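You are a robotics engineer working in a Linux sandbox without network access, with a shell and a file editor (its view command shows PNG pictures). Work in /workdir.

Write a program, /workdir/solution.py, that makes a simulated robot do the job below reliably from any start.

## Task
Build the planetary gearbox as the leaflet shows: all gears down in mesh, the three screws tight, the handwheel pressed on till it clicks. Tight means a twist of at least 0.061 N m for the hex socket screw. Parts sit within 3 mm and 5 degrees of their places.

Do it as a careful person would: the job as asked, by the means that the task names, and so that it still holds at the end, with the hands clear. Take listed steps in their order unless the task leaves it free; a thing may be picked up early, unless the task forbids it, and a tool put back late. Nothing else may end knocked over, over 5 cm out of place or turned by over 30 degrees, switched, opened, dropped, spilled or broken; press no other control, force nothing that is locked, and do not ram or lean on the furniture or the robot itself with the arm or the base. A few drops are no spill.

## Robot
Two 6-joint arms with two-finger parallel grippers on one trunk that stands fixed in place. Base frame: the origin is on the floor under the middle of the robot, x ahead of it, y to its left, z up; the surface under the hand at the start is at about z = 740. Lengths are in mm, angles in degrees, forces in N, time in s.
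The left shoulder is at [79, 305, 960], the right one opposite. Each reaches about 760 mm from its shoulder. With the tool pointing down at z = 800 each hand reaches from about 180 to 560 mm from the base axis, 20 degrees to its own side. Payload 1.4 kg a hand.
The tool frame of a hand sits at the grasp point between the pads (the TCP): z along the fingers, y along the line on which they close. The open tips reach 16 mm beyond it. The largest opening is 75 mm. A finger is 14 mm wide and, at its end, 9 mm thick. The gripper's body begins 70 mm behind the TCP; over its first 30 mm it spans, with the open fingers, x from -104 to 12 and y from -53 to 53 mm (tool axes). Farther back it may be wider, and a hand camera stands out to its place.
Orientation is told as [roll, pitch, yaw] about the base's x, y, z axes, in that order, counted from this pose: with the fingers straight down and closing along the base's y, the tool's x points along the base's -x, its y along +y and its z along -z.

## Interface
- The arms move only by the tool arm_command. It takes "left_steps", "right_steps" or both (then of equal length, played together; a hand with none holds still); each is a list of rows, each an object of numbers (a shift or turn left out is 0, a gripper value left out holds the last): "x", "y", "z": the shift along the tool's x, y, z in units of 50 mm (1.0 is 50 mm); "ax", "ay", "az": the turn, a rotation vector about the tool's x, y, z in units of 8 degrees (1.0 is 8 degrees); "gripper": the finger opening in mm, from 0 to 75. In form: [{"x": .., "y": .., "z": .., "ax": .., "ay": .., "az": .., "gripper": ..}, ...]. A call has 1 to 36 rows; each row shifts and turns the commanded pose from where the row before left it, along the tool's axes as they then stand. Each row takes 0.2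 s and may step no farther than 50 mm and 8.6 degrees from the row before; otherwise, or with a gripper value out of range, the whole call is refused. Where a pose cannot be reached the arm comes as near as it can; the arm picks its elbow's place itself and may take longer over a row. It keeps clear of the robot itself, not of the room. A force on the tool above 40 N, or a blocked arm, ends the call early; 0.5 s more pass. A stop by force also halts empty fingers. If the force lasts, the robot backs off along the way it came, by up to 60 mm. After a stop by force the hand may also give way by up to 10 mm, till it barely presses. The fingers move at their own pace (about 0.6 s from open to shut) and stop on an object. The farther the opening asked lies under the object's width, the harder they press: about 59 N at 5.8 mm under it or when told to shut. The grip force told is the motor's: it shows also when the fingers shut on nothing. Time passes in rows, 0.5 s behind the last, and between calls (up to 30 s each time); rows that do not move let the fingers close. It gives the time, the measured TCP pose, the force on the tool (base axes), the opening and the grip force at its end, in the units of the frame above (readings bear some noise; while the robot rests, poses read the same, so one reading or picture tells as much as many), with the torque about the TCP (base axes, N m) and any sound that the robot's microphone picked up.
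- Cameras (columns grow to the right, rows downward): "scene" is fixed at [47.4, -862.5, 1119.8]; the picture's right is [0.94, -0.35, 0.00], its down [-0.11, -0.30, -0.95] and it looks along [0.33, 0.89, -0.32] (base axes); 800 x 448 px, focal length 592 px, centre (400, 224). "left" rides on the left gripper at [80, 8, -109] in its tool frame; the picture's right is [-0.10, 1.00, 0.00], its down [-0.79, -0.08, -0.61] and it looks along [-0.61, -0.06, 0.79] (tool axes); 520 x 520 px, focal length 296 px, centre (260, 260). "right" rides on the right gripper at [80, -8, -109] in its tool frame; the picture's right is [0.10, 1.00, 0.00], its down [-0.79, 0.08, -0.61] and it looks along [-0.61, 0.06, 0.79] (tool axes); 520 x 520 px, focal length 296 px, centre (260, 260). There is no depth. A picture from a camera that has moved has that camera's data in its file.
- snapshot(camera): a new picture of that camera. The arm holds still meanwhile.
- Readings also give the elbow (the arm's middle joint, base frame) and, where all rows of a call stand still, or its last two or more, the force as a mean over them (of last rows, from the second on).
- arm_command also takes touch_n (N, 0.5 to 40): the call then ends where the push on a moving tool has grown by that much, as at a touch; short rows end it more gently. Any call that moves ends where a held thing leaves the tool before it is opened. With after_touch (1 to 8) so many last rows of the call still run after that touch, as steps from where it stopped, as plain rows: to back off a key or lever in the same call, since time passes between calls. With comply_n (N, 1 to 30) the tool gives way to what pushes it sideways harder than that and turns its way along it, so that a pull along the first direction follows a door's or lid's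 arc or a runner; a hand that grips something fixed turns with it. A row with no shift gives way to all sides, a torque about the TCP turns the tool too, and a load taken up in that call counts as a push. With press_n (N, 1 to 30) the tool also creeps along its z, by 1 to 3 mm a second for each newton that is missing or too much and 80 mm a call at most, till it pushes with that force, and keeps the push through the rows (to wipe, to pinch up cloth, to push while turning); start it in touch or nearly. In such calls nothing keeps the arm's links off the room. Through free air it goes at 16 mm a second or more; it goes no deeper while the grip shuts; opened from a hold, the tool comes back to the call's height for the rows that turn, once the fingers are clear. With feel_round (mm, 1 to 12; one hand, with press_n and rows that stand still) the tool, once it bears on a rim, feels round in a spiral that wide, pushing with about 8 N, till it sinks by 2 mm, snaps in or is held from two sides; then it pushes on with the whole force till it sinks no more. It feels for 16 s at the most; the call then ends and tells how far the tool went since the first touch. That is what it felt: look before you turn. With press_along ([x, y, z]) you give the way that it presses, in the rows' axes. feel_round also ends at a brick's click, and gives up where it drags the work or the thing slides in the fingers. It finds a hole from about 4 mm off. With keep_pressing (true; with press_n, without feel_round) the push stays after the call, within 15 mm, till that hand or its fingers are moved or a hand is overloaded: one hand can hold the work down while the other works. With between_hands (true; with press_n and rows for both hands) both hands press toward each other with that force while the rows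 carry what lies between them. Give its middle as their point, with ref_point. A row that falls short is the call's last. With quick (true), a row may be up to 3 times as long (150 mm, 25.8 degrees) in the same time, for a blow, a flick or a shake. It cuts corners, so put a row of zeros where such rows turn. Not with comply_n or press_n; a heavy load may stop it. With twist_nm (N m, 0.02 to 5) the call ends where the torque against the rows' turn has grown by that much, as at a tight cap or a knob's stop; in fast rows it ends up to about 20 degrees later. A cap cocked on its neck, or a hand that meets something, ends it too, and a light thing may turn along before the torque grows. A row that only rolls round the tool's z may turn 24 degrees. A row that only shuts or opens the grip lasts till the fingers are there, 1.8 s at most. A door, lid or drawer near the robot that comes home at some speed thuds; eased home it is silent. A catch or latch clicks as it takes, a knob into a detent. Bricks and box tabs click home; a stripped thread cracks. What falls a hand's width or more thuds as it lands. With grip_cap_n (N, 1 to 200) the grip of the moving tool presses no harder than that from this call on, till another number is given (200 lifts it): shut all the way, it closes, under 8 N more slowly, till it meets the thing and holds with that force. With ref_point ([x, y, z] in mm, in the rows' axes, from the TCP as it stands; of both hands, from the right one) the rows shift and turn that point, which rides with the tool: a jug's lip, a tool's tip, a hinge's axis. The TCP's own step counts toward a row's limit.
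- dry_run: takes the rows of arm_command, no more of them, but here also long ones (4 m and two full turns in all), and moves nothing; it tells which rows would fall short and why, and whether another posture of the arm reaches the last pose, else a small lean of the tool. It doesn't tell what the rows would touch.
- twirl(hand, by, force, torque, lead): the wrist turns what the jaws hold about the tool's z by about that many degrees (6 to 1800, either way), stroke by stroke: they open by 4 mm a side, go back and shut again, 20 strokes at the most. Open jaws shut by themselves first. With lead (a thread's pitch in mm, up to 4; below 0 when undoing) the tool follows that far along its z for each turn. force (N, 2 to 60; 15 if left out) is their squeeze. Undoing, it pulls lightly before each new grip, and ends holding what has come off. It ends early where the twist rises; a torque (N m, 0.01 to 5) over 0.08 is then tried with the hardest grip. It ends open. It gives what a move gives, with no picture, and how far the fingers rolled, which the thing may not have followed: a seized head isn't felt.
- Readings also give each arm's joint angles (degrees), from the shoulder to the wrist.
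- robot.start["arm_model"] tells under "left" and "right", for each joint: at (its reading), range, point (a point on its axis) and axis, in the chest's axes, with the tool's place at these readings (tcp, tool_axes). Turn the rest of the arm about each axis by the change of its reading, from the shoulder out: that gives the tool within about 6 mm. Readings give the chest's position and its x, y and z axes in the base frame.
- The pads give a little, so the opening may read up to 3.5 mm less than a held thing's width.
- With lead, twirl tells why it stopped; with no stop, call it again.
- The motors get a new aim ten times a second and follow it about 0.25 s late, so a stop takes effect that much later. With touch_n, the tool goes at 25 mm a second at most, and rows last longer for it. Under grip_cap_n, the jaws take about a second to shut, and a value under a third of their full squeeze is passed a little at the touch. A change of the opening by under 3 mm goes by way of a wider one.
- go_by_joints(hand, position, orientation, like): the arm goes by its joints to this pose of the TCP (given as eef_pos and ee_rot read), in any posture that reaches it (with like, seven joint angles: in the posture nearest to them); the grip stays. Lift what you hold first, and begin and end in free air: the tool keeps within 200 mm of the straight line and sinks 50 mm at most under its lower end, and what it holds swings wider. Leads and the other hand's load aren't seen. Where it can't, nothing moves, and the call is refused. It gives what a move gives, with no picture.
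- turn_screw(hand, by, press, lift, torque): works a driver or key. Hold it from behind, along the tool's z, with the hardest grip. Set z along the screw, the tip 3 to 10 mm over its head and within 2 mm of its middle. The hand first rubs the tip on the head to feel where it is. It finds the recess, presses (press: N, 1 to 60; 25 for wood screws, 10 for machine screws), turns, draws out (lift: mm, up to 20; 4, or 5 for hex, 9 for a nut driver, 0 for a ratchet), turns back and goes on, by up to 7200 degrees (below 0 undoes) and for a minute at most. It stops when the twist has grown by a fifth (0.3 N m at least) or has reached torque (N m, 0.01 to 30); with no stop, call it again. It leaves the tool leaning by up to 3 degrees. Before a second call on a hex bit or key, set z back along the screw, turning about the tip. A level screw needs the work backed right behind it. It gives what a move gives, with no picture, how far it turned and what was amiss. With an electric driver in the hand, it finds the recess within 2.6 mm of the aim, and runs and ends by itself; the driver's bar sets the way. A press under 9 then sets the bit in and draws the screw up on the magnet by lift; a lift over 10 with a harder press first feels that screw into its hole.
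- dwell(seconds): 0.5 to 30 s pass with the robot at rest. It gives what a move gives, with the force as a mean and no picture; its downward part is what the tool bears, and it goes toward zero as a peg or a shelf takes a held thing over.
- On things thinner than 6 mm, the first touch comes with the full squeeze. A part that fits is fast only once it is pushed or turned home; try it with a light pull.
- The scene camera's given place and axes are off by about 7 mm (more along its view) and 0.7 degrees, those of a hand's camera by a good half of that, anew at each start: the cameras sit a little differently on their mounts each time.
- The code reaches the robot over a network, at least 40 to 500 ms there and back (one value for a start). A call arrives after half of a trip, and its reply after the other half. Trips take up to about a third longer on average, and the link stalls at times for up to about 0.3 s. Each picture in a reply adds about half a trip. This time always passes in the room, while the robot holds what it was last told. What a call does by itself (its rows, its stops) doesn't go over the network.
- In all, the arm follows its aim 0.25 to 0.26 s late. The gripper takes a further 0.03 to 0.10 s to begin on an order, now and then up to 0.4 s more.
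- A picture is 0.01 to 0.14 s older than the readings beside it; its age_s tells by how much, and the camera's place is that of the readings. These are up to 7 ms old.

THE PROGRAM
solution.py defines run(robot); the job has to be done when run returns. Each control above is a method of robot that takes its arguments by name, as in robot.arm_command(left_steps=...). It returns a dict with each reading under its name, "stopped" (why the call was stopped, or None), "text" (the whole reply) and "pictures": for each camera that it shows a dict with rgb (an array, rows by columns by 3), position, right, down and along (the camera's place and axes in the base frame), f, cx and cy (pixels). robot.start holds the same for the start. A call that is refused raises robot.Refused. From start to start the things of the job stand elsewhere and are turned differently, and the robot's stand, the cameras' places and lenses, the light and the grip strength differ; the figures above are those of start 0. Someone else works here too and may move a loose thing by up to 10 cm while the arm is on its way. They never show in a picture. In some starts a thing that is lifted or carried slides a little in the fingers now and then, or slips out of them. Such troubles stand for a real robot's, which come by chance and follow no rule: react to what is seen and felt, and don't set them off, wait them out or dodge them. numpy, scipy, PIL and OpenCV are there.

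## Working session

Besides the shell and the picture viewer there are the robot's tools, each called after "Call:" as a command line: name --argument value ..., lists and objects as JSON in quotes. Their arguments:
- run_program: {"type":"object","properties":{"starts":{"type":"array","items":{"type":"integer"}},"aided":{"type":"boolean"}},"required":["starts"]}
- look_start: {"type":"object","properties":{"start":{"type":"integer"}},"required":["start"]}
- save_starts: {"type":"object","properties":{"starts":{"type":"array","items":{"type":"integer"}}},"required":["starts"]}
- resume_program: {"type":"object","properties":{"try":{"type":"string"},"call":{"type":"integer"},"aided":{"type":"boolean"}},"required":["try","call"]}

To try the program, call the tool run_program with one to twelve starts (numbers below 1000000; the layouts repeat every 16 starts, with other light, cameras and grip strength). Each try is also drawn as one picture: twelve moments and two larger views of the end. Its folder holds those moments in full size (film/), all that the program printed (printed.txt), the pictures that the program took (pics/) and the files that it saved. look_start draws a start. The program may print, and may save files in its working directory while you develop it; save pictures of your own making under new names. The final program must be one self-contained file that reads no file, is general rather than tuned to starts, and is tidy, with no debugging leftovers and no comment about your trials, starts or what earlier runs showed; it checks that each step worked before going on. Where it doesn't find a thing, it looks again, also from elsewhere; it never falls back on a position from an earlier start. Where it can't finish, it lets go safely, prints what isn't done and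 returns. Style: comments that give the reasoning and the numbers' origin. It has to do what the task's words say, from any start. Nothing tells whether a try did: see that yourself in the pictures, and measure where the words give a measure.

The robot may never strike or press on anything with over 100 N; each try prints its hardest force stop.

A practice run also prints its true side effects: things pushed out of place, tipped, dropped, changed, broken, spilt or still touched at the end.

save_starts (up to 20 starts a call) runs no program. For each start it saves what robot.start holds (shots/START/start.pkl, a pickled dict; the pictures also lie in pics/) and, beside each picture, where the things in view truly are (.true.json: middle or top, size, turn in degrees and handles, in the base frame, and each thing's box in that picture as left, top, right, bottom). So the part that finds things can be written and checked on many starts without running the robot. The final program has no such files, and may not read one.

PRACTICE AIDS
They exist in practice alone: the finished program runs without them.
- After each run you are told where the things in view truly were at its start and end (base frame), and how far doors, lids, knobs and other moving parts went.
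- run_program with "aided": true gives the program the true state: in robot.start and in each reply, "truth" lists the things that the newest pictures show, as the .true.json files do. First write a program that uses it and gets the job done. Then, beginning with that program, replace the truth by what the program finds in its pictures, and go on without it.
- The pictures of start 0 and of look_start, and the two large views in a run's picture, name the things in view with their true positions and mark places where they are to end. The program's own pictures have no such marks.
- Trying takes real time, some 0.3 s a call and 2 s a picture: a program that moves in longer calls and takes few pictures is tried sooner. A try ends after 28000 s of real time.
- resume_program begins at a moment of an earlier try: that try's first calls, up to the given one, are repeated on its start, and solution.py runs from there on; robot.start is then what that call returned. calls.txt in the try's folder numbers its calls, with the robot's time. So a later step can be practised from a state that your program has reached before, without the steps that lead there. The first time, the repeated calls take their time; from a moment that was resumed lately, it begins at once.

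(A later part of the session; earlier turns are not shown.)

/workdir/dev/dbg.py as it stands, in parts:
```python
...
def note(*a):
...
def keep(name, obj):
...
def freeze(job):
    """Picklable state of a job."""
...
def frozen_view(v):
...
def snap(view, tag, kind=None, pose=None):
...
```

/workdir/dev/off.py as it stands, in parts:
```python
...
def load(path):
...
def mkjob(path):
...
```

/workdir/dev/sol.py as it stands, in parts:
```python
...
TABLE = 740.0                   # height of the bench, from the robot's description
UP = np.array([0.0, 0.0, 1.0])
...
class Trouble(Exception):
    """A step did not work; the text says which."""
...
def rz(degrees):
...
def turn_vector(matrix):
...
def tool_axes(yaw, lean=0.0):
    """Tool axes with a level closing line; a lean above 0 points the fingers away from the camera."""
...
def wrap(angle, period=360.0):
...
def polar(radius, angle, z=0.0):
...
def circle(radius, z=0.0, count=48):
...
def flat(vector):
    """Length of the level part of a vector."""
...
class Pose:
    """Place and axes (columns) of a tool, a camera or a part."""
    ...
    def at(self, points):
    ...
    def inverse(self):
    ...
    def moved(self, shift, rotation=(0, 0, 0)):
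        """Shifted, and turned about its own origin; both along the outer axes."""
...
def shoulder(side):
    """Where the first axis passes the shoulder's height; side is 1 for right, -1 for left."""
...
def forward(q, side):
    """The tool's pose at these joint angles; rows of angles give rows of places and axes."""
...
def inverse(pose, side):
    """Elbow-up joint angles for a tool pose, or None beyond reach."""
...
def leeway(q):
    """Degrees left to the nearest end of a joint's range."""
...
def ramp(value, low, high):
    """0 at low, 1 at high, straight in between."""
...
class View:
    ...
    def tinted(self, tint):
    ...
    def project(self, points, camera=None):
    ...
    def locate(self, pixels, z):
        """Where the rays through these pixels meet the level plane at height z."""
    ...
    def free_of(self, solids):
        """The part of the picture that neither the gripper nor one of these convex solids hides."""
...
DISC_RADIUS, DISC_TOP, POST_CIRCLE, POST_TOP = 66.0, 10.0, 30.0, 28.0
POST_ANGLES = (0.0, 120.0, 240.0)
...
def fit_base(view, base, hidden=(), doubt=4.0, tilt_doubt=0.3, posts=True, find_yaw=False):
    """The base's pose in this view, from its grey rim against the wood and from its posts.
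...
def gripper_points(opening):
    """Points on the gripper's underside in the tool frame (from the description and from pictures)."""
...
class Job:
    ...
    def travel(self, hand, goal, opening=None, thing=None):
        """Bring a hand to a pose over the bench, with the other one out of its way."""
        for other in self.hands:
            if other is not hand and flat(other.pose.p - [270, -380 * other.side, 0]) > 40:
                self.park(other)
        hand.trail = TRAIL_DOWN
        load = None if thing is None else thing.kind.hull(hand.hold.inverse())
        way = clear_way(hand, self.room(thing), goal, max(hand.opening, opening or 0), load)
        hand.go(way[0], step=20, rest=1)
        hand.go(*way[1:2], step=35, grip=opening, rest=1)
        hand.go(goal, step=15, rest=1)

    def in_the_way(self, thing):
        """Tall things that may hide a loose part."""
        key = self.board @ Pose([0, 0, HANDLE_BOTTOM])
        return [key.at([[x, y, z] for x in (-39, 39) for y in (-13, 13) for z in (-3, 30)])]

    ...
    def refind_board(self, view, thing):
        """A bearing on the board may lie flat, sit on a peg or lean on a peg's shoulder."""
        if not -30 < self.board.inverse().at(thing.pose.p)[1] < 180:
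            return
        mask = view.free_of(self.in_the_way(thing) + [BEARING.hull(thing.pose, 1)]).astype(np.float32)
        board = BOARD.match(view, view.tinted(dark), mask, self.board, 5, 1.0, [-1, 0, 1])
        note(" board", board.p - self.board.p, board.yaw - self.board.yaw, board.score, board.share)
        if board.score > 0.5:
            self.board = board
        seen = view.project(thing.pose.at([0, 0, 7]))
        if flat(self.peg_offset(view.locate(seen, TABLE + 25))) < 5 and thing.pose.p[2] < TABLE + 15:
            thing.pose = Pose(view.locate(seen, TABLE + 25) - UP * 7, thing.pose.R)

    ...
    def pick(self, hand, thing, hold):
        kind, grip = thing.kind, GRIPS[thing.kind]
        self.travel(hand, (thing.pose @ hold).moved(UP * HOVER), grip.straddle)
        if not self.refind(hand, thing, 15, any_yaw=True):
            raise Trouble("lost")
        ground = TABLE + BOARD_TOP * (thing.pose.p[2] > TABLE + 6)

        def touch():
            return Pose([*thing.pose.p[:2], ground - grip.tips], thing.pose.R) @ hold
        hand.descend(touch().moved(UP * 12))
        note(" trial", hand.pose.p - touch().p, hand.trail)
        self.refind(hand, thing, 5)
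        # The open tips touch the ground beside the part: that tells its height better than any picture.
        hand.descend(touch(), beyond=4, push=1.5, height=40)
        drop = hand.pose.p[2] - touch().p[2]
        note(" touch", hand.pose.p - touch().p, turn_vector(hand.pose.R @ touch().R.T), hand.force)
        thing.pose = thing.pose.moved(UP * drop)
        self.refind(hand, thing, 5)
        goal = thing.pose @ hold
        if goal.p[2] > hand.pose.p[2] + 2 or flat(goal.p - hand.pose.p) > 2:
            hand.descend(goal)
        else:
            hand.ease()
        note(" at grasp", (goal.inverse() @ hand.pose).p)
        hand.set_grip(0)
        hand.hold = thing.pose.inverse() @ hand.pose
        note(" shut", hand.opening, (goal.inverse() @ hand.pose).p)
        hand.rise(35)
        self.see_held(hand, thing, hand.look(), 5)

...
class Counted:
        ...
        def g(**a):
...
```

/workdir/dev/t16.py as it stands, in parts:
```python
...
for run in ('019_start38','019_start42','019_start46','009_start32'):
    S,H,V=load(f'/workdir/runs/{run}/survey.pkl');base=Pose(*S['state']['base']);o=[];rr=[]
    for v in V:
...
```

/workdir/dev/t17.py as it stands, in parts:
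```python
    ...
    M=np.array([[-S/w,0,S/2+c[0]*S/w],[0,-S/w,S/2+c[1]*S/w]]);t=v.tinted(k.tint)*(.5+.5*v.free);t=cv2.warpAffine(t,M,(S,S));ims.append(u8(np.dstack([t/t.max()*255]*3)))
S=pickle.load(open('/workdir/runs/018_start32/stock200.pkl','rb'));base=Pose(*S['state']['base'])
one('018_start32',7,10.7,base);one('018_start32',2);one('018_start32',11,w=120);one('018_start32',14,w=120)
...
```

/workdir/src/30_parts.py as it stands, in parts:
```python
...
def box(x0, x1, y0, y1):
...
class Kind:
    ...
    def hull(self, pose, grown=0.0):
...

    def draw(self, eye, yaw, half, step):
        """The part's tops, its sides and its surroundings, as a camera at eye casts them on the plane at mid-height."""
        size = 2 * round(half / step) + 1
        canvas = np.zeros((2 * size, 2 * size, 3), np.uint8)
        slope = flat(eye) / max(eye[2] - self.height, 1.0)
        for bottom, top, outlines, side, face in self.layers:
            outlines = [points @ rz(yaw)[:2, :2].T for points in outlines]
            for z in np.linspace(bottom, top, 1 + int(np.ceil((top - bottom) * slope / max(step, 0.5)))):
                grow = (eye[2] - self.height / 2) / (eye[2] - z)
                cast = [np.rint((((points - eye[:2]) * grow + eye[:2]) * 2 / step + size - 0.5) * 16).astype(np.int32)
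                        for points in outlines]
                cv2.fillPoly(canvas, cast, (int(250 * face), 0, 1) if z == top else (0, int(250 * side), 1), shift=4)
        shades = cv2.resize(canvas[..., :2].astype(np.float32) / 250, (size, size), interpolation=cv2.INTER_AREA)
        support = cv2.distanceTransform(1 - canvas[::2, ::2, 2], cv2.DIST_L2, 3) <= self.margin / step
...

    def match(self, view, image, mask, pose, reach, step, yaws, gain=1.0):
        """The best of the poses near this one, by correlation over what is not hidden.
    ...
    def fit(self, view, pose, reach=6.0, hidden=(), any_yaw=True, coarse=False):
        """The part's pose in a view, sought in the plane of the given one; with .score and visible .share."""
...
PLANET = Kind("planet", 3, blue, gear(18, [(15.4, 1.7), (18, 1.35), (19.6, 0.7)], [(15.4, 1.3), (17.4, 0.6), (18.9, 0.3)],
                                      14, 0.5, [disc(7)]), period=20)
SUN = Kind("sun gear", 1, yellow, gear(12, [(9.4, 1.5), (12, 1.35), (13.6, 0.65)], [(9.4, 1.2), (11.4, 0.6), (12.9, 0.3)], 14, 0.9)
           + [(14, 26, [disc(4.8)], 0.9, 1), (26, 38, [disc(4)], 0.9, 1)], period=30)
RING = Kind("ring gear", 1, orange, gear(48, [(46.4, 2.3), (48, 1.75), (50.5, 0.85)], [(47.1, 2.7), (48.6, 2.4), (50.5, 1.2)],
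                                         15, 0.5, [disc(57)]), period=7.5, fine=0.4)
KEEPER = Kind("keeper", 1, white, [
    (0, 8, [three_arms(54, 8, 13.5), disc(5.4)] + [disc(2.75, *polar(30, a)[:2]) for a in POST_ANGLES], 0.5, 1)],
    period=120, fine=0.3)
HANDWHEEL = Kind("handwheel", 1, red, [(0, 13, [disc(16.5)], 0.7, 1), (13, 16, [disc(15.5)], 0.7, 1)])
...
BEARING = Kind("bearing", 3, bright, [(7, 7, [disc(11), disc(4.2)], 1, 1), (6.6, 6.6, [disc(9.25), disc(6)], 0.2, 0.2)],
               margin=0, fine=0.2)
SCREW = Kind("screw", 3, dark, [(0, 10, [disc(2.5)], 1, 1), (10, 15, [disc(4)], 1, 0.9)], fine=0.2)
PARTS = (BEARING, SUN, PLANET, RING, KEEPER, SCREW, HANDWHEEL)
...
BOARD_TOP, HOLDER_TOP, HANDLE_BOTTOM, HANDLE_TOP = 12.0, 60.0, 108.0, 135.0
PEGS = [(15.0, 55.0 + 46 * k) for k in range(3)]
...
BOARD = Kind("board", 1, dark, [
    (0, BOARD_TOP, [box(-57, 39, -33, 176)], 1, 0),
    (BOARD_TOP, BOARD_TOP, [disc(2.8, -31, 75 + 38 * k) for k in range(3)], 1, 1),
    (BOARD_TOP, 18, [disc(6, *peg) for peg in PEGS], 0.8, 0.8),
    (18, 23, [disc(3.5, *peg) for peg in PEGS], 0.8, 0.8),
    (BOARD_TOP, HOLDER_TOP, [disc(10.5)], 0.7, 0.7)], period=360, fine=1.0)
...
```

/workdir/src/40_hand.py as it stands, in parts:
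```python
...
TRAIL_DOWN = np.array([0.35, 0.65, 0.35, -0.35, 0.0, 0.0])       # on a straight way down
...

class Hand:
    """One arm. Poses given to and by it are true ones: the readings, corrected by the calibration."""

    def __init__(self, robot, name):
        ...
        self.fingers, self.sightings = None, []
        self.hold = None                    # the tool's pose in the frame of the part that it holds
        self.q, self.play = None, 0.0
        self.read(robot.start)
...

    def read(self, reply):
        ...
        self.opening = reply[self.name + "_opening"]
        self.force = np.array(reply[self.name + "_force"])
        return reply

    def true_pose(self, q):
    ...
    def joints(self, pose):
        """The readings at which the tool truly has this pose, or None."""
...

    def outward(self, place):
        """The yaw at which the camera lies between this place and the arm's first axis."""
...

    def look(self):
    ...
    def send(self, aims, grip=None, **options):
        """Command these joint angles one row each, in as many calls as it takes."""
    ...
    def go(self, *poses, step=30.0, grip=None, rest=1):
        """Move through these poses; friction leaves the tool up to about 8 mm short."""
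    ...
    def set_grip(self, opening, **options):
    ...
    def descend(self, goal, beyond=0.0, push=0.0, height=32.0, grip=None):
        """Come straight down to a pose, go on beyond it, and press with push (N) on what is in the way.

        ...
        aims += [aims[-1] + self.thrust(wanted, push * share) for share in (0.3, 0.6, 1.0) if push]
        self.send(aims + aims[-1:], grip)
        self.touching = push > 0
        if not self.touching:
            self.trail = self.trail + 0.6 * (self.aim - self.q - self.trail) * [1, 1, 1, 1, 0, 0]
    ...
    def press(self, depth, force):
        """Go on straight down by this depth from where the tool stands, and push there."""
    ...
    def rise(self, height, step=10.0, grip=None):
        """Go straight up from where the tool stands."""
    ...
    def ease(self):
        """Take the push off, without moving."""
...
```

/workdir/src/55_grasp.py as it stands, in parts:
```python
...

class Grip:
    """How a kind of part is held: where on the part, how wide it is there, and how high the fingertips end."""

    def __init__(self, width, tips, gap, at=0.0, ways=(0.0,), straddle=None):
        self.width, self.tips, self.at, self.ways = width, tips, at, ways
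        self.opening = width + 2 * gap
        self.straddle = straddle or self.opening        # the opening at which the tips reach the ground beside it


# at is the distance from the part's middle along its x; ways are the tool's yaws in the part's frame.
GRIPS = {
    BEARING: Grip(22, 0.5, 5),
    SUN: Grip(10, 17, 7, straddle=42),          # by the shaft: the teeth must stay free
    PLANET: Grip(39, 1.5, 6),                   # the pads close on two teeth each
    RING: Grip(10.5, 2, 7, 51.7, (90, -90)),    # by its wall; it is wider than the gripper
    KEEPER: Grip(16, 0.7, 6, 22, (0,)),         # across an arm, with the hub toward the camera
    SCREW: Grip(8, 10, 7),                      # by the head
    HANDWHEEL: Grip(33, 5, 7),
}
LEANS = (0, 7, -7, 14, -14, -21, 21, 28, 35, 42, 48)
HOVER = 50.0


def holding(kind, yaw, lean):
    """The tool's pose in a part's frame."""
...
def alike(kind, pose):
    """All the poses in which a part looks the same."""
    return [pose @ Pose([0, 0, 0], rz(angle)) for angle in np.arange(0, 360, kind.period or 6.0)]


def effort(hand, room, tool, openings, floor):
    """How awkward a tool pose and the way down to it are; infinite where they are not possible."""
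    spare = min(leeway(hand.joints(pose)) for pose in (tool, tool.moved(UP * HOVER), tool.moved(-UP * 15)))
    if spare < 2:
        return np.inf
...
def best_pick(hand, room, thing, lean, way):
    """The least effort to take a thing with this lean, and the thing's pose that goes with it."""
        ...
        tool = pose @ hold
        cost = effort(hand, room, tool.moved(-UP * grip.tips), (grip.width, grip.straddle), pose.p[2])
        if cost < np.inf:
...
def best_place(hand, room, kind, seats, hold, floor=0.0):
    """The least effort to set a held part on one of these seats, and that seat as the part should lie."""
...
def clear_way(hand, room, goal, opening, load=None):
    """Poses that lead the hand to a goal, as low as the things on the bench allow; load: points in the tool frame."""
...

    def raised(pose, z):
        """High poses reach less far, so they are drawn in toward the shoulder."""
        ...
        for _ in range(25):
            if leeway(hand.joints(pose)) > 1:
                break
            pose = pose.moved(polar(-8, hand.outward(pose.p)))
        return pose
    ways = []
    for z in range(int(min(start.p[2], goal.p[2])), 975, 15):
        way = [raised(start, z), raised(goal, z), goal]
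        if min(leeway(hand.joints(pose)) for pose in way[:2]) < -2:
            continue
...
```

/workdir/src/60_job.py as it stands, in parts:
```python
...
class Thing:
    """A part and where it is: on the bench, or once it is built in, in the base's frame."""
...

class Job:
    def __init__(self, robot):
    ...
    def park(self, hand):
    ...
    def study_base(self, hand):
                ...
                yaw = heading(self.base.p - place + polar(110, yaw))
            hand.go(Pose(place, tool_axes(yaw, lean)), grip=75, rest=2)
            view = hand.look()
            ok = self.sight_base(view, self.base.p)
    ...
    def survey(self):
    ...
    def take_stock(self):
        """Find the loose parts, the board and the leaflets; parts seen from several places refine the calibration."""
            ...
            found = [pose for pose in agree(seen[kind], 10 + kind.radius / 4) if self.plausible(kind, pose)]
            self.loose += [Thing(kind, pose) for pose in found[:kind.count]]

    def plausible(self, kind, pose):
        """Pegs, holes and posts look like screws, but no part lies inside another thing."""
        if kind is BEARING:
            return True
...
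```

```bash
cd /workdir/dev; cat > t19.py <<'E'
from off import *
import re
for y,z,yaw,t in pickle.load(open('../runs/020_start32/dry.pkl','rb')):
    m=re.search(r'\(row (\d+): ([^;]*); short by ([\d.]+) mm and ([\d.]+)',t)
    if not m: print(y,z,yaw,t[:60]);continue
    x=340-10*int(m[1])+float(m[3]);P=Pose([x,y,z],tool_axes(yaw));g=P.at(gripper_points(75));i=np.argmin(g[:,0])
    print(y,z,yaw,x,m[2][:40],m[4],'min x',g[i],gripper_points(75)[i],'lee',round(leeway(inverse(P,1))))
E
python3 t19.py
```

```text
-100 755 0 176.0 the arm would meet the robot's body 0.0 min x [  80. -118.  877.] [  96.  -18. -122.] lee 36
-100 755 45 215.0 the arm would meet the robot's body 0.0 min x [ 134.39 -155.15  877.  ] [  96.   18. -122.] lee 47
-100 755 90 227.0 the arm would meet the robot's body 0.0 min x [137.  -55.9 905. ] [ -44.1   90.  -150. ] lee 46
-100 755 135 276.0 the arm would meet the robot's body 0.0 min x [155.16 -76.66 905.  ] [-101.95   68.94 -150.  ] lee 34
-100 755 -60 223.0 the arm would meet the robot's body 0.0 min x [ 155.05 -138.19  905.  ] [   0.9   -77.94 -150.  ] lee 17
-100 755 -100 351.0 joint 6 at its end (1 is at the shoulder 10.0 min x [ 253.34 -143.43  905.  ] [ -59.73  -88.63 -150.  ] lee -11
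-100 800 0 172.0 the arm would meet the robot's body 0.0 min x [  76. -118.  922.] [  96.  -18. -122.] lee 38
-100 800 45 215.0 the arm would meet the robot's body 0.0 min x [ 134.39 -155.15  922.  ] [  96.   18. -122.] lee 49
-100 800 90 227.0 the arm would meet the robot's body 0.0 min x [137.  -55.9 950. ] [ -44.1   90.  -150. ] lee 49
-100 800 135 276.0 the arm would meet the robot's body 0.0 min x [155.16 -76.66 950.  ] [-101.95   68.94 -150.  ] lee 34
-100 800 -60 223.0 the arm would meet the robot's body 0.0 min x [ 155.05 -138.19  950.  ] [   0.9   -77.94 -150.  ] lee 17
-100 800 -100 348.0 joint 6 at its end (1 is at the shoulder 10.0 min x [ 250.34 -143.43  950.  ] [ -59.73  -88.63 -150.  ] lee -11
-330 755 0 207.0 the arm would meet the robot's body 0.0 min x [ 111. -348.  877.] [  96.  -18. -122.] lee 21
-330 755 45 216.0 the arm would meet the robot's body 0.0 min x [ 135.39 -385.15  877.  ] [  96.   18. -122.] lee 20
-330 755 90 227.0 the arm would meet the robot's body 0.0 min x [ 137.  -285.9  905. ] [ -44.1   90.  -150. ] lee 15
-330 755 135 347.0 joint 6 at its end (1 is at the shoulder 13.0 min x [ 226.16 -306.66  905.  ] [-101.95   68.94 -150.  ] lee -17
-330 755 -60 223.0 the arm would meet the robot's body 0.0 min x [ 155.05 -368.19  905.  ] [   0.9   -77.94 -150.  ] lee 22
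-330 755 -100 242.0 the arm would meet the robot's body 0.0 min x [ 144.34 -373.43  905.  ] [ -59.73  -88.63 -150.  ] lee 20
-330 800 0 205.0 the arm would meet the robot's body 0.0 min x [ 109. -348.  922.] [  96.  -18. -122.] lee 24
-330 800 45 215.0 the arm would meet the robot's body 0.0 min x [ 134.39 -385.15  922.  ] [  96.   18. -122.] lee 23
-330 800 90 227.0 the arm would meet the robot's body 0.0 min x [ 137.  -285.9  950. ] [ -44.1   90.  -150. ] lee 19
-330 800 135 344.0 joint 6 at its end (1 is at the shoulder 13.0 min x [ 223.16 -306.66  950.  ] [-101.95   68.94 -150.  ] lee -17
-330 800 -60 223.0 the arm would meet the robot's body 0.0 min x [ 155.05 -368.19  950.  ] [   0.9   -77.94 -150.  ] lee 25
-330 800 -100 242.0 the arm would meet the robot's body 0.0 min x [ 144.34 -373.43  950.  ] [ -59.73  -88.63 -150.  ] lee 24
```

```bash
cd /workdir; python3 - <<'E'
s=open('src/40_hand.py').read()
s=s.replace('''    def outward(self, place):''','''    def spare(self, pose):
        """How far a pose is from being out of reach: degrees of a joint, or half the mm to the robot's stand."""
        q = self.joints(pose)
        if q is None:
            return -90.0
        return min(leeway(q), float(np.min(forward(q, self.side).at(BODY_CORNERS)[:, 0] - BODY_LIMITS)) / 2)

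    def outward(self, place):''')
s=s.replace('''

class Hand:''','''# The robot keeps the corners of the gripper's body and of its camera ahead of these x (found by dry runs).
BODY_CORNERS = np.array([[x, y, z] for x in (12, -104) for y in (-53, 53) for z in (-70, -100)] + [[96, 0, -122]], float)
BODY_LIMITS = np.array([174.0] * 8 + [112.0])


class Hand:''')
s=s.replace('''        self.send(aims + aims[-1:], grip)
        self.touching = push > 0
        if not self.touching:''','''        self.send(aims + aims[-1:], grip)
        self.touching = beyond > 0
        if not self.touching:''')
s=s.replace('''        self.force = np.array(reply[self.name + "_force"])
''','''        self.force = np.array(reply[self.name + "_force"])
        [note("  sound", k, str(v)[:200]) for k, v in reply.items() if "sound" in k or "hear" in k]
''')
open('src/40_hand.py','w').write(s)

s=open('src/55_grasp.py').read()
a=s.index('class Grip:'); b=s.index('def holding')
s=s[:a]+'''class Grip:
    """How a kind of part is held: where on the part, how wide it is there, and how high the fingertips end."""

    def __init__(self, width, tips, gap, at=0.0, ways=(0.0,), straddle=None):
        self.width, self.tips, self.at, self.ways = width, tips, at, ways
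        self.opening = straddle or width + 2 * gap      # wide enough for the tips to reach the ground beside it


# at is the distance from the part's middle along its x; ways are the tool's yaws in the part's frame.
GRIPS = {
    BEARING: Grip(22, 0.5, 5),
    SUN: Grip(9.6, 16.5, 7, straddle=42),       # by the shaft: the teeth must stay free
    PLANET: Grip(39, 1.5, 6),                   # the pads close on two teeth each
    RING: Grip(10.5, 2, 7, 51.7, (90, -90)),    # by its wall; it is wider than the gripper
    KEEPER: Grip(16, 0.7, 6, 23),               # across an arm, with the hub toward the camera
    SCREW: Grip(8.5, 10.3, 7),                  # by the head
    HANDWHEEL: Grip(33, 1.5, 7),
}
LEANS = (0, 7, -7, 14, -14, -21, 21, 28, 35, 42, 48)
HOVER = 45.0


'''+s[b:]
s=s.replace("kind.period or 6.0","kind.period or 7.5")
s=s.replace("spare = min(leeway(hand.joints(pose)) for pose in (tool, tool.moved(UP * HOVER), tool.moved(-UP * 15)))\n    if spare < 2:","spare = hand.spare(tool)\n    if spare > 2:\n        spare = min(spare, hand.spare(tool.moved(UP * (HOVER + 10))))\n    if spare <= 2:")
s=s.replace("grip.straddle","grip.opening")
s=s.replace("if leeway(hand.joints(pose)) > 1:\n                break\n            pose = pose.moved(polar(-8","if leeway(hand.joints(pose)) > 1:\n                break\n            pose = pose.moved(polar(-8")
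open('src/55_grasp.py','w').write(s)

s=open('src/60_job.py').read()
s=s.replace('''            hand.go(Pose(place, tool_axes(yaw, lean)), grip=75, rest=2)
''','''            while hand.spare(Pose(place, tool_axes(yaw, lean))) < 3 and place[0] < 300:
                place = place + [10, 0, 0]
            hand.go(Pose(place, tool_axes(yaw, lean)), grip=75, rest=2)
''')
s=s.replace('''            self.loose += [Thing(kind, pose) for pose in found[:kind.count]]
''','''            self.loose += [Thing(kind, pose) for pose in found[:kind.count]]
        self.area = cv2.convexHull(np.float32([thing.pose.p[:2] for thing in self.loose] + [self.base.p[:2]]))
        for thing in self.loose:
            note("stock", thing.kind.name, thing.pose.p, thing.pose.weight)
''')
open('src/60_job.py','w').write(s)
E
cat > src/65_work.py <<'E'

    # ------------------------------------------------------------ moving parts

    def travel(self, hand, goal, opening=None):
        """Bring a hand to a pose over the bench, with the other one out of its way."""
        for other in self.hands:
            if other is not hand and flat(other.pose.p - [270, -380 * other.side, 0]) > 40:
                self.retire(other)
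        hand.trail = TRAIL_DOWN
        load = None if hand.thing is None else hand.thing.kind.hull(hand.hold.inverse())
        way = clear_way(hand, self.room(hand.thing), goal, max(hand.opening, opening or 0), load)
        hand.go(way[0], step=20)
        hand.go(way[1], step=35, grip=opening)
        hand.go(goal, step=20)

    def retire(self, hand):
        here = hand.pose
        hand.go(within_reach(hand, Pose([*here.p[:2], max(here.p[2], 920)], here.R)))
        self.park(hand)

    def in_the_way(self):
        """Tall things that may hide a loose part."""
        key = self.board @ Pose([0, 0, HANDLE_BOTTOM])
        return [key.at([[x, y, z] for x in (-39, 39) for y in (-13, 13) for z in (-3, 30)])]

    def refind(self, hand, thing, reach, any_yaw=False):
        """Take a picture and correct a loose thing's pose."""
        view = hand.look()
        pose = thing.kind.fit(view, thing.pose, reach, self.in_the_way(), any_yaw)
        note(" refind", thing.kind.name, pose.p - thing.pose.p, wrap(pose.yaw - thing.pose.yaw), pose.score, pose.share)
        snap(view, "find", thing.kind, pose)
        if pose.score < 0.55 or pose.share < 0.4:
            raise Missing(thing)
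        thing.pose = nearest_alike(thing.kind, pose, thing.pose.yaw)
        if thing.kind is BEARING:
            self.refind_board(view, thing)

    def refind_board(self, view, thing):
        """A bearing on the board may lie flat, sit on a peg or lean on a peg's shoulder."""
        if thing.pose.p[2] < TABLE + 6:
            return
        mask = view.free_of(self.in_the_way() + [BEARING.hull(thing.pose, 1)]).astype(np.float32)
        board = BOARD.match(view, view.tinted(dark), mask, self.board, 5, 1.0, [-1, 0, 1])
        note(" board", board.p - self.board.p, board.yaw - self.board.yaw, board.score, board.share)
        if board.score > 0.45:
            self.board = board
        top = view.locate(view.project(thing.pose.at([0, 0, 7])), TABLE + 25)
        if min(flat(top - self.board.at([*peg, 0])) for peg in PEGS) < 6 and thing.pose.p[2] < TABLE + 15:
            thing.pose = Pose(top - UP * 7, thing.pose.R)

    def pick(self, hand, thing, hold):
        kind, grip = thing.kind, GRIPS[thing.kind]
        self.travel(hand, (thing.pose @ hold).moved(UP * HOVER), grip.opening)
        self.refind(hand, thing, 15, any_yaw=True)
        ground = TABLE + BOARD_TOP * (thing.pose.p[2] > TABLE + 6)
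        above = thing.pose.p[2] - ground
        for _ in range(3):
            # The open tips touch the ground beside the part: that tells its height better than any picture.
            touch = (thing.pose @ hold).moved(-UP * (above + grip.tips))
            hand.descend(touch, beyond=7, height=HOVER - 5)
            error = hand.pose.p[2] - touch.p[2]
            note(" touch", hand.pose.p - touch.p, turn_vector(hand.pose.R @ touch.R.T), hand.force)
            if abs(error) < 4.5:
                thing.pose = thing.pose.moved(UP * error)
            self.refind(hand, thing, 6)
            if abs(error) < 4.5:
                break
        else:
            raise Trouble("something lies beside the " + kind.name)
        for _ in range(3):
            off = ((thing.pose @ hold).inverse() @ hand.pose).p
            note(" at grasp", off)
            if abs(off[0]) < 2 and abs(off[1]) < min(grip.width / 6, 2.5) and abs(off[2]) < 2.2 + grip.tips * (grip.tips < 2):
                break
            hand.descend(thing.pose @ hold, height=30)
        if hand.touching:
            hand.ease()
        hand.set_grip(0)
        note(" shut", hand.opening, ((thing.pose @ hold).inverse() @ hand.pose).p)
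        hand.thing, hand.hold = thing, thing.pose.inverse() @ hand.pose
        hand.rise(35)
        self.see_held(hand, hand.look(), 6)

    def see_held(self, hand, view, reach, hidden=()):
        """Correct the held part's place in the fingers."""
        kind, before = hand.thing.kind, view.tool @ hand.hold.inverse()
        pose = kind.fit(view, before, reach, hidden, any_yaw=False)
        snap(view, "held", kind, pose)
        note(" held", (view.tool.inverse() @ pose).p, view.tool.R.T @ (pose.p - before.p), wrap(pose.yaw - before.yaw), pose.score, pose.share, hand.opening)
        if hand.opening < GRIPS[kind].width - 4.5:
            raise Missing(hand.thing)
        if pose.score > 0.55:
            hand.hold = pose.inverse() @ view.tool

    def solids(self, hand, view, without=None):
        """The held part and the parts that are built in, as they hide the base and each other."""
        held = [hand.thing.kind.hull(view.tool @ hand.hold.inverse(), 1)] if hand.thing else []
        return held

    def see_base(self, hand, view, doubt=4.0):
        hidden = hand.thing.kind.solids(view.tool @ hand.hold.inverse(), 1) if hand.thing else []
        base = fit_base(view, self.base, hidden, doubt, posts=not self.placed(KEEPER))
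        note(" base", None if base is None else (base.p - self.base.p, wrap(base.yaw - self.base.yaw), base.R[:2, 2] * 57.3, base.rim_points, base.posts_seen))
        if base is None:
            return False
        self.base = base
        for keeper in self.placed(KEEPER):
            pose = KEEPER.fit(view, base @ keeper.pose, 2, hidden, any_yaw=False)
            note(" keeper", (base.inverse() @ pose).p, wrap(pose.yaw - base.yaw, 120), pose.score, pose.share)
            if pose.score > 0.55:
                self.base = base @ Pose([0, 0, 0], rz(wrap(pose.yaw - base.yaw, 120)))
        return True

    def placed(self, kind):
        return [thing for thing in self.built if thing.kind is kind]

    def insert(self, hand, seat):
        """Lower the held part onto its seat (in the base's frame)."""
        kind = hand.thing.kind
        rest, entry, first = HEIGHTS[kind]

        def tool(height):
            return self.base @ Pose([*seat.p[:2], height], seat.R) @ hand.hold

        def where():
            part = self.base.inverse() @ hand.pose @ hand.hold.inverse()
            return np.array([*(self.base.R.T @ hand.pose.R).T[:2] @ (part.p - seat.p) * 1, part.p[2], wrap(part.yaw - seat.yaw), *part.R[:2, 2] * 57.3]) if 0 else np.array([*(rz(self.base.yaw - hand.pose.yaw - 180) @ (part.p - seat.p))[:2], part.p[2], wrap(part.yaw - seat.yaw), *part.R[:2, 2] * 57.3])

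        def check(doubt):
            view = hand.look()
            self.see_held(hand, view, 3)
            self.see_base(hand, view, doubt)
        self.travel(hand, tool(first + 36))
        check(6)
        hand.descend(tool(first + 4))
        note(" @ trial", where(), hand.trail)
        check(2)
        for attempt in range(6):
            hand.descend(tool(entry), beyond=5, height=30 + first - entry)
            note(" @ in", where(), hand.force)
            for _ in range(2):
                height = where()[2]
                hand.press(max(height - rest, 0) if height < entry - 3 else 1, 4)
                note(" @ on", where(), hand.force)
                if not rest + 1.5 < where()[2] < min(entry - 3, height - 1):
                    break
            check(3)
            note(" @ down", where(), hand.force)
            if where()[2] < rest + 1.8:
                return self.base.inverse() @ hand.pose @ hand.hold.inverse()
        raise Trouble(f"the {kind.name} did not go down")

    def let_go(self, hand):
        hand.ease()
        hand.set_grip(GRIPS[hand.thing.kind].width + 7)
        hand.rise(50)
        hand.thing = hand.hold = None

    def put_down(self, hand, spot):
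        thing = hand.thing
        self.travel(hand, (spot @ hand.hold).moved(UP * 35))
        self.see_held(hand, hand.look(), 3)
        hand.descend(spot @ hand.hold, beyond=7)
        part = hand.pose @ hand.hold.inverse()
        note(" put down", part.p - spot.p, hand.force)
        thing.pose = Pose([*part.p[:2], TABLE], rz(part.yaw))
        self.let_go(hand)

    # ------------------------------------------------------------ planning

    def seats(self, kind):
        """Where a part of this kind may go next, in the base's frame; gears are turned so that they mesh."""
        rest = HEIGHTS[kind][0]
        if kind is RING:
            # The ring turns 18/48 as far as a planet; a planet's tooth on its post's line meets a gap of the ring.
            turns = np.array([planet.pose.yaw for planet in self.placed(PLANET)])
            return [Pose([0, 0, rest], rz(np.mean(turns[0] + wrap(turns - turns[0], 20)) * 18 / 48))]
        if kind.count == 1:
            return [Pose([0, 0, rest])]
        # A planet turns 12/18 as far as the sun, the other way; a tooth of the sun meets its gap.
        yaw = 10 - self.placed(SUN)[0].pose.yaw * 12 / 18 if kind is PLANET else 0
        places = [polar(POST_CIRCLE, angle, rest) for angle in POST_ANGLES]
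        return [Pose(place, rz(yaw)) for place in places
                if all(flat(thing.pose.p - place) > 10 for thing in self.placed(kind))]

    def ways_to_place(self, thing):
        """For each hand, lean and way of holding: the effort of the best seat, and that seat."""
        room, seats = self.room(thing), [self.base @ seat for seat in self.seats(thing.kind)]
        return {(hand, lean, way): best_place(hand, room, thing.kind, seats, holding(thing.kind, way, lean))
                for hand in self.hands for lean in LEANS if abs(lean) <= 21 for way in GRIPS[thing.kind].ways}

    def ways_to_pick(self, thing):
        room = self.room(thing)
        return {(hand, lean, way): best_pick(hand, room, thing, lean, way)
                for hand in self.hands for lean in LEANS for way in GRIPS[thing.kind].ways}

    def free_spot(self, thing, giver, hold, taker):
        """A bare place among the parts where one hand can set a thing down and the other take it upright."""
        kind, room = thing.kind, self.room(thing)
        grid = np.array([[x, y, TABLE] for x in range(220, 560, 15) for y in range(-450, 450, 15)])
        gaps = room.gaps(grid + UP) - kind.radius
        bare = self.bench.bare(grid[:, None] + np.vstack([circle(kind.radius + 8, 0, 12), [[0, 0, 0]]]))
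        inside = np.array([cv2.pointPolygonTest(self.area, (float(x), float(y)), True) for x, y, _ in grid])
        reaches = [np.linalg.norm((grid - shoulder(hand.side))[:, :2], axis=1) for hand in (giver, taker)]
        rough = (4 * ramp(gaps, 45, 5) ** 2 + 3 * (1 - bare.mean(1)) + ramp(inside, 0, -40) * 3
                 + 2 * ramp(reaches[0], 380, 520) + 3 * ramp(reaches[1], 380, 500) + ramp(grid[:, 0], 280, 220)
                 + np.linalg.norm(grid - self.base.p, axis=1) / 400)
        rough[(gaps < 5) | (inside < -40) | (bare.mean(1) < 0.4)] = np.inf
        options = []
        for _ in range(8):
            if rough.min() == np.inf:
                break
            best = int(np.argmin(rough))
            cost, spot = best_place(giver, room, kind, [Pose(grid[best], rz(0 if kind is not KEEPER else a)) for a in
                                                         ((0, 30, 60, 90) if kind is KEEPER else (0,))], hold)
            if cost < np.inf:
                cost += min(best_pick(taker, room, Thing(kind, spot), 0, way)[0] for way in GRIPS[kind].ways)
                options.append((cost + rough[best], spot))
            rough[np.linalg.norm(grid - grid[best], axis=1) < 40] = np.inf
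        cost, spot = min(options, key=lambda option: option[0], default=(np.inf, None))
        if cost == np.inf:
            raise Trouble(f"there is no room to set the {kind.name} down")
        return spot

    def fetch(self, thing):
        """Take a loose part so that it can be built in; tells the hand and the seat.

        Where no grasp suits both its place and its seat, it is first set down where one does.
        """
        places = self.ways_to_place(thing)
        onto = {key: cost + (key[1] / 10) ** 2 for key, (cost, _) in places.items()}
        taker = min(onto, key=onto.get)
        if onto[taker] == np.inf:
            raise Trouble(f"no hand reaches the seat of the {thing.kind.name}")
        for relays in range(3):
            picks = self.ways_to_pick(thing)
            direct = min(onto, key=lambda key: onto[key] + picks[key][0])
            giver = min(picks, key=lambda key: picks[key][0] + (key[1] / 25) ** 2)
            by_relay = picks[giver][0] + (giver[1] / 25) ** 2 + onto[taker] + 3 * (1 + relays)
            at_once = onto[direct] + picks[direct][0] < by_relay
            hand, lean, way = key = direct if at_once else giver
            note("==", thing.kind.name, thing.pose.p, "direct" if at_once else "relay", hand.name, lean, picks[key][0], onto[direct] + picks[direct][0], by_relay, "t", hand.reply["time_s"])
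            if picks[key][0] == np.inf:
                raise Trouble(f"no hand can take the {thing.kind.name}")
            hold = holding(thing.kind, way, lean)
            spot = None if at_once else self.free_spot(thing, hand, hold, taker[0])
            thing.pose = picks[key][1]
            self.pick(hand, thing, hold)
            if at_once:
                return hand, self.base.inverse() @ places[key][1]
            self.put_down(hand, spot)
        raise Trouble(f"the {thing.kind.name} could not be brought to its seat")

    # ------------------------------------------------------------ building

    def inspect(self, hand):
        """Look at what is built, and note how the gears stand."""
        view = hand.look()
        self.see_base(hand, view)
        for thing in self.built:
            if thing is self.built[-1] or thing.kind in (SUN, PLANET) and not self.placed(RING):
                pose = self.base @ thing.pose
                nearer = [solid for other in self.built if other.kind is not BEARING and other is not thing and
                          flat(self.base.at(other.pose.p) - view.camera.p) < flat(pose.p - view.camera.p)
                          and thing.kind in (SUN, PLANET) for solid in other.kind.solids(self.base @ other.pose)]
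                seen = thing.kind.fit(view, pose, 4, nearer)
                if thing is self.built[-1]:
                    snap(view, "after", thing.kind, seen)
                local = self.base.inverse() @ seen
                note(" after", thing.kind.name, rz(self.base.yaw - hand.pose.yaw - 180) @ (local.p - thing.pose.p), wrap(local.yaw - thing.pose.yaw, thing.kind.period or 1), seen.score, seen.share)
                if seen.score > 0.6 and thing.kind in (SUN, PLANET):
                    thing.pose = Pose(thing.pose.p, rz(local.yaw))

    def tighten(self, hand):
        for k in range(5):
            r = hand.read(self.robot.twirl(hand=hand.name, by=540 if k < 4 else 720, lead=0.8, force=15, torque=0.1))
            hand.aim = hand.q.copy()
            part = self.base.inverse() @ hand.pose @ hand.hold.inverse()
            note(" twirl", part.p, part.yaw, r["stopped"], [line for line in r["text"].split("\n") if "twirl" in line or "roll" in line or "turn" in line])
            view = hand.look()
            snap(view, "twirl", SCREW, self.base @ part)
            self.see_base(hand, view)

    def click_on(self, hand):
        for force in (8, 14, 20, 26):
            r = hand.press(1, force)
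            part = self.base.inverse() @ hand.pose @ hand.hold.inverse()
            note(" press", force, part.p, hand.force, [line for line in r["text"].split("\n") if "click" in line or "sound" in line])
            if "click" in r["text"]:
                break

    def add(self, kind):
        things = [thing for thing in self.loose if thing.kind is kind]
        thing = min(things, key=lambda thing: flat(thing.pose.p - self.base.p))
        hand, seat = self.fetch(thing)
        pose = self.insert(hand, seat)
        if kind is SCREW:
            self.tighten(hand)
        if kind is HANDWHEEL:
            self.click_on(hand)
        self.let_go(hand)
        self.loose.remove(thing)
        self.built.append(thing)
        thing.pose = Pose(seat.p, rz(pose.yaw) if kind is not KEEPER else seat.R)
        self.inspect(hand)
E
python3 - <<'E'
s=open('/workdir/src/60_job.py').read()
s=s.replace('''class Job:''','''class Missing(Trouble):
    """A part is not where it was thought to be."""

    def __init__(self, thing):
        super().__init__(f"the {thing.kind.name} was lost from sight")
        self.thing = thing


# Heights of a part's underside in the base's frame: at rest, where it has to find its seat's mouth,
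# and where it first meets anything.
HEIGHTS = {
    BEARING: (10.7, 28.0, 28.0),        # on a collar; the post
    SUN: (10.7, 21.0, 21.0),            # on a collar; the pin
    PLANET: (10.9, 17.7, 28.0),         # on its bearing; that bearing's rim; the post
    RING: (10.0, 22.0, 25.0),           # on the disc; the planets' teeth
    KEEPER: (25.0, 28.0, 48.7),         # the posts sink 3 mm into it; the sun's shaft
    SCREW: (27.5, 33.0, 33.0),          # on the mouth of a post's thread; the keeper
    HANDWHEEL: (42.0, 48.7, 48.7),      # on the sun's shaft
}


class Job:''')
open('/workdir/src/60_job.py','w').write(s)
s=open('/workdir/src/55_grasp.py').read()
s=s.replace('''def effort(''','''def nearest_alike(kind, pose, yaw):
    return pose @ Pose([0, 0, 0], rz(yaw - pose.yaw + wrap(pose.yaw - yaw, kind.period or 1e-3)))


def within_reach(hand, pose):
    """High poses reach less far, so they are drawn in toward the shoulder."""
    for _ in range(25):
        if leeway(hand.joints(pose)) > 1:
            break
        pose = pose.moved(polar(-8, hand.outward(pose.p)))
    return pose


def effort(''')
a=s.index('    def raised(pose, z):'); b=s.index('    ways = []\n    for z in')
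s=s[:a].rstrip('\n')+'\n'+s[b:]
s=s.replace("way = [raised(start, z), raised(goal, z), goal]","way = [within_reach(hand, Pose([*pose.p[:2], max(z, pose.p[2])], pose.R)) for pose in (start, goal)]")
s=s.replace("for pose in way[:2]) < -2","for pose in way) < -2")
open('/workdir/src/55_grasp.py','w').write(s)
s=open('/workdir/src/40_hand.py').read()
s=s.replace("        self.hold = None                    # the tool's pose in the frame of the part that it holds","        self.thing = self.hold = None       # the part that it holds, and the tool's pose in that part's frame")
open('/workdir/src/40_hand.py','w').write(s)
s=open('/workdir/src/30_parts.py').read()
s=s.replace('''    def draw(self''','''    def solids(self, pose, grown=0.0):
        """Convex solids that together cover the part; the ring and the keeper leave room to look past them."""
        if self.radius < 30:
            return [self.hull(pose, grown)]
        if self.period < 120:
            pieces = [np.vstack([polar(r, a + np.array([0, 10, 20])) for r in (46 - grown, 57.5 + grown)])
                      for a in range(0, 360, 20)]
        else:
            arm = np.column_stack([box(-5, 54 + grown, -10 - grown, 10 + grown), np.zeros(4)])
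            pieces = [arm @ rz(angle).T for angle in POST_ANGLES]
        return [pose.at(np.vstack([piece, piece + UP * self.height])) for piece in pieces]

    def draw(self''')
open('/workdir/src/30_parts.py','w').write(s)
E
cat > dev/r5.py <<'E'
def run(robot):
    import traceback
    cv2.setNumThreads(1)
    job = Job(robot); job.survey(); job.take_stock()
    keep("survey", dict(state=freeze(job), views=[frozen_view(v) for v in job.views]))
    short = flat(job.base.p - shoulder(1)) > 350
    for kind in ([SUN, KEEPER, SCREW, HANDWHEEL] if short else [BEARING] * 3 + [SUN] + [PLANET] * 3 + [RING]):
        try:
            job.add(kind)
        except Exception:
            note(traceback.format_exc()); print(kind.name, "failed"); break
        print(kind.name, job.hands[0].reply["time_s"])
E
dev/build.sh dev/dbg.py dev/r5.py; cd dev; cat > t20.py <<'E'
from off import *
job=mkjob('/workdir/runs/'+sys.argv[1]+'/survey.pkl');job.take_stock()
class Stop(Exception):pass
def pick(hand,thing,hold): hand.thing=thing;hand.hold=hold
def put(hand,spot): note('  spot',spot.p);hand.thing.pose=spot;hand.thing=None
job.pick=pick;job.put_down=put
for kind in PARTS:
  for _ in range(kind.count):
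    t=time.time();things=[t for t in job.loose if t.kind is kind]
    if not things: print('none',kind.name);continue
    th=min(things,key=lambda t:flat(t.pose.p-job.base.p))
    try: hand,seat=job.fetch(th)
    except Trouble as e: print(e);seat=job.seats(kind)[0]
    job.loose.remove(th);job.built.append(th);th.pose=seat;print('   cpu',round(time.time()-t,1))
E
python3 t20.py 019_start42 | cut -c1-150
```

```text
board [449.9 -297.1 740.0] 0.00 [455.2 -299.5 740.0] -1.12 0.59 [449.7 -300.6 740.0] -1.22 0.79 [451.5 -298.6 740.0] -1.40 0.76 [450.3 -300.3 740.0] -
stock bearing [432.9 -177.9 752.0] 2.02
stock bearing [477.4 -154.5 752.0] 1.26
stock sun gear [318.6 -307.1 740.0] 2.81
stock planet [461.5 44.1 740.0] 6.42
stock planet [474.6 148.2 740.0] 4.94
stock planet [443.9 281.5 740.0] 3.60
stock ring gear [343.6 151.6 740.0] 5.39
stock keeper [349.2 -165.3 740.0] 5.11
stock screw [450.4 -89.3 740.0] 6.89
stock screw [332.1 -239.3 740.0] 4.15
stock screw [388.4 -311.4 740.0] 1.03
stock handwheel [574.4 -229.2 740.0] 1.01
== bearing [432.9 -177.9 752.0] direct right 0 0.00 2.82 5.82 t 0.00
   cpu 18.5
== bearing [477.4 -154.5 752.0] direct right 0 0.15 2.97 5.97 t 0.00
   cpu 13.7
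none bearing
== sun gear [318.6 -307.1 740.0] direct right 0 0.14 1.92 4.92 t 0.00
   cpu 2.1
== planet [461.5 44.1 740.0] direct left 0 0.05 1.64 4.64 t 0.00
   cpu 8.0
== planet [474.6 148.2 740.0] direct left 0 0.00 1.67 4.59 t 0.00
   cpu 5.2
== planet [443.9 281.5 740.0] direct left 0 0.00 1.80 4.59 t 0.00
   cpu 3.2
== ring gear [343.6 151.6 740.0] direct left 0 0.00 1.97 4.97 t 0.00
   cpu 22.9
== keeper [349.2 -165.3 740.0] direct right 0 0.57 3.89 6.42 t 0.00
   cpu 0.6
== screw [450.4 -89.3 740.0] direct right 0 0.00 0.18 3.18 t 0.00
   cpu 18.4
== screw [332.1 -239.3 740.0] direct right 0 0.00 0.18 3.18 t 0.00
   cpu 14.6
== screw [388.4 -311.4 740.0] relay right 48 2.39 inf 9.26 t 0.00
  spot [355.0 135.0 740.0]
== screw [355.0 135.0 740.0] direct left 0 0.00 0.18 6.18 t 0.00
   cpu 18.3
== handwheel [574.4 -229.2 740.0] direct right 0 0.47 0.56 3.41 t 0.00
   cpu 6.2
```

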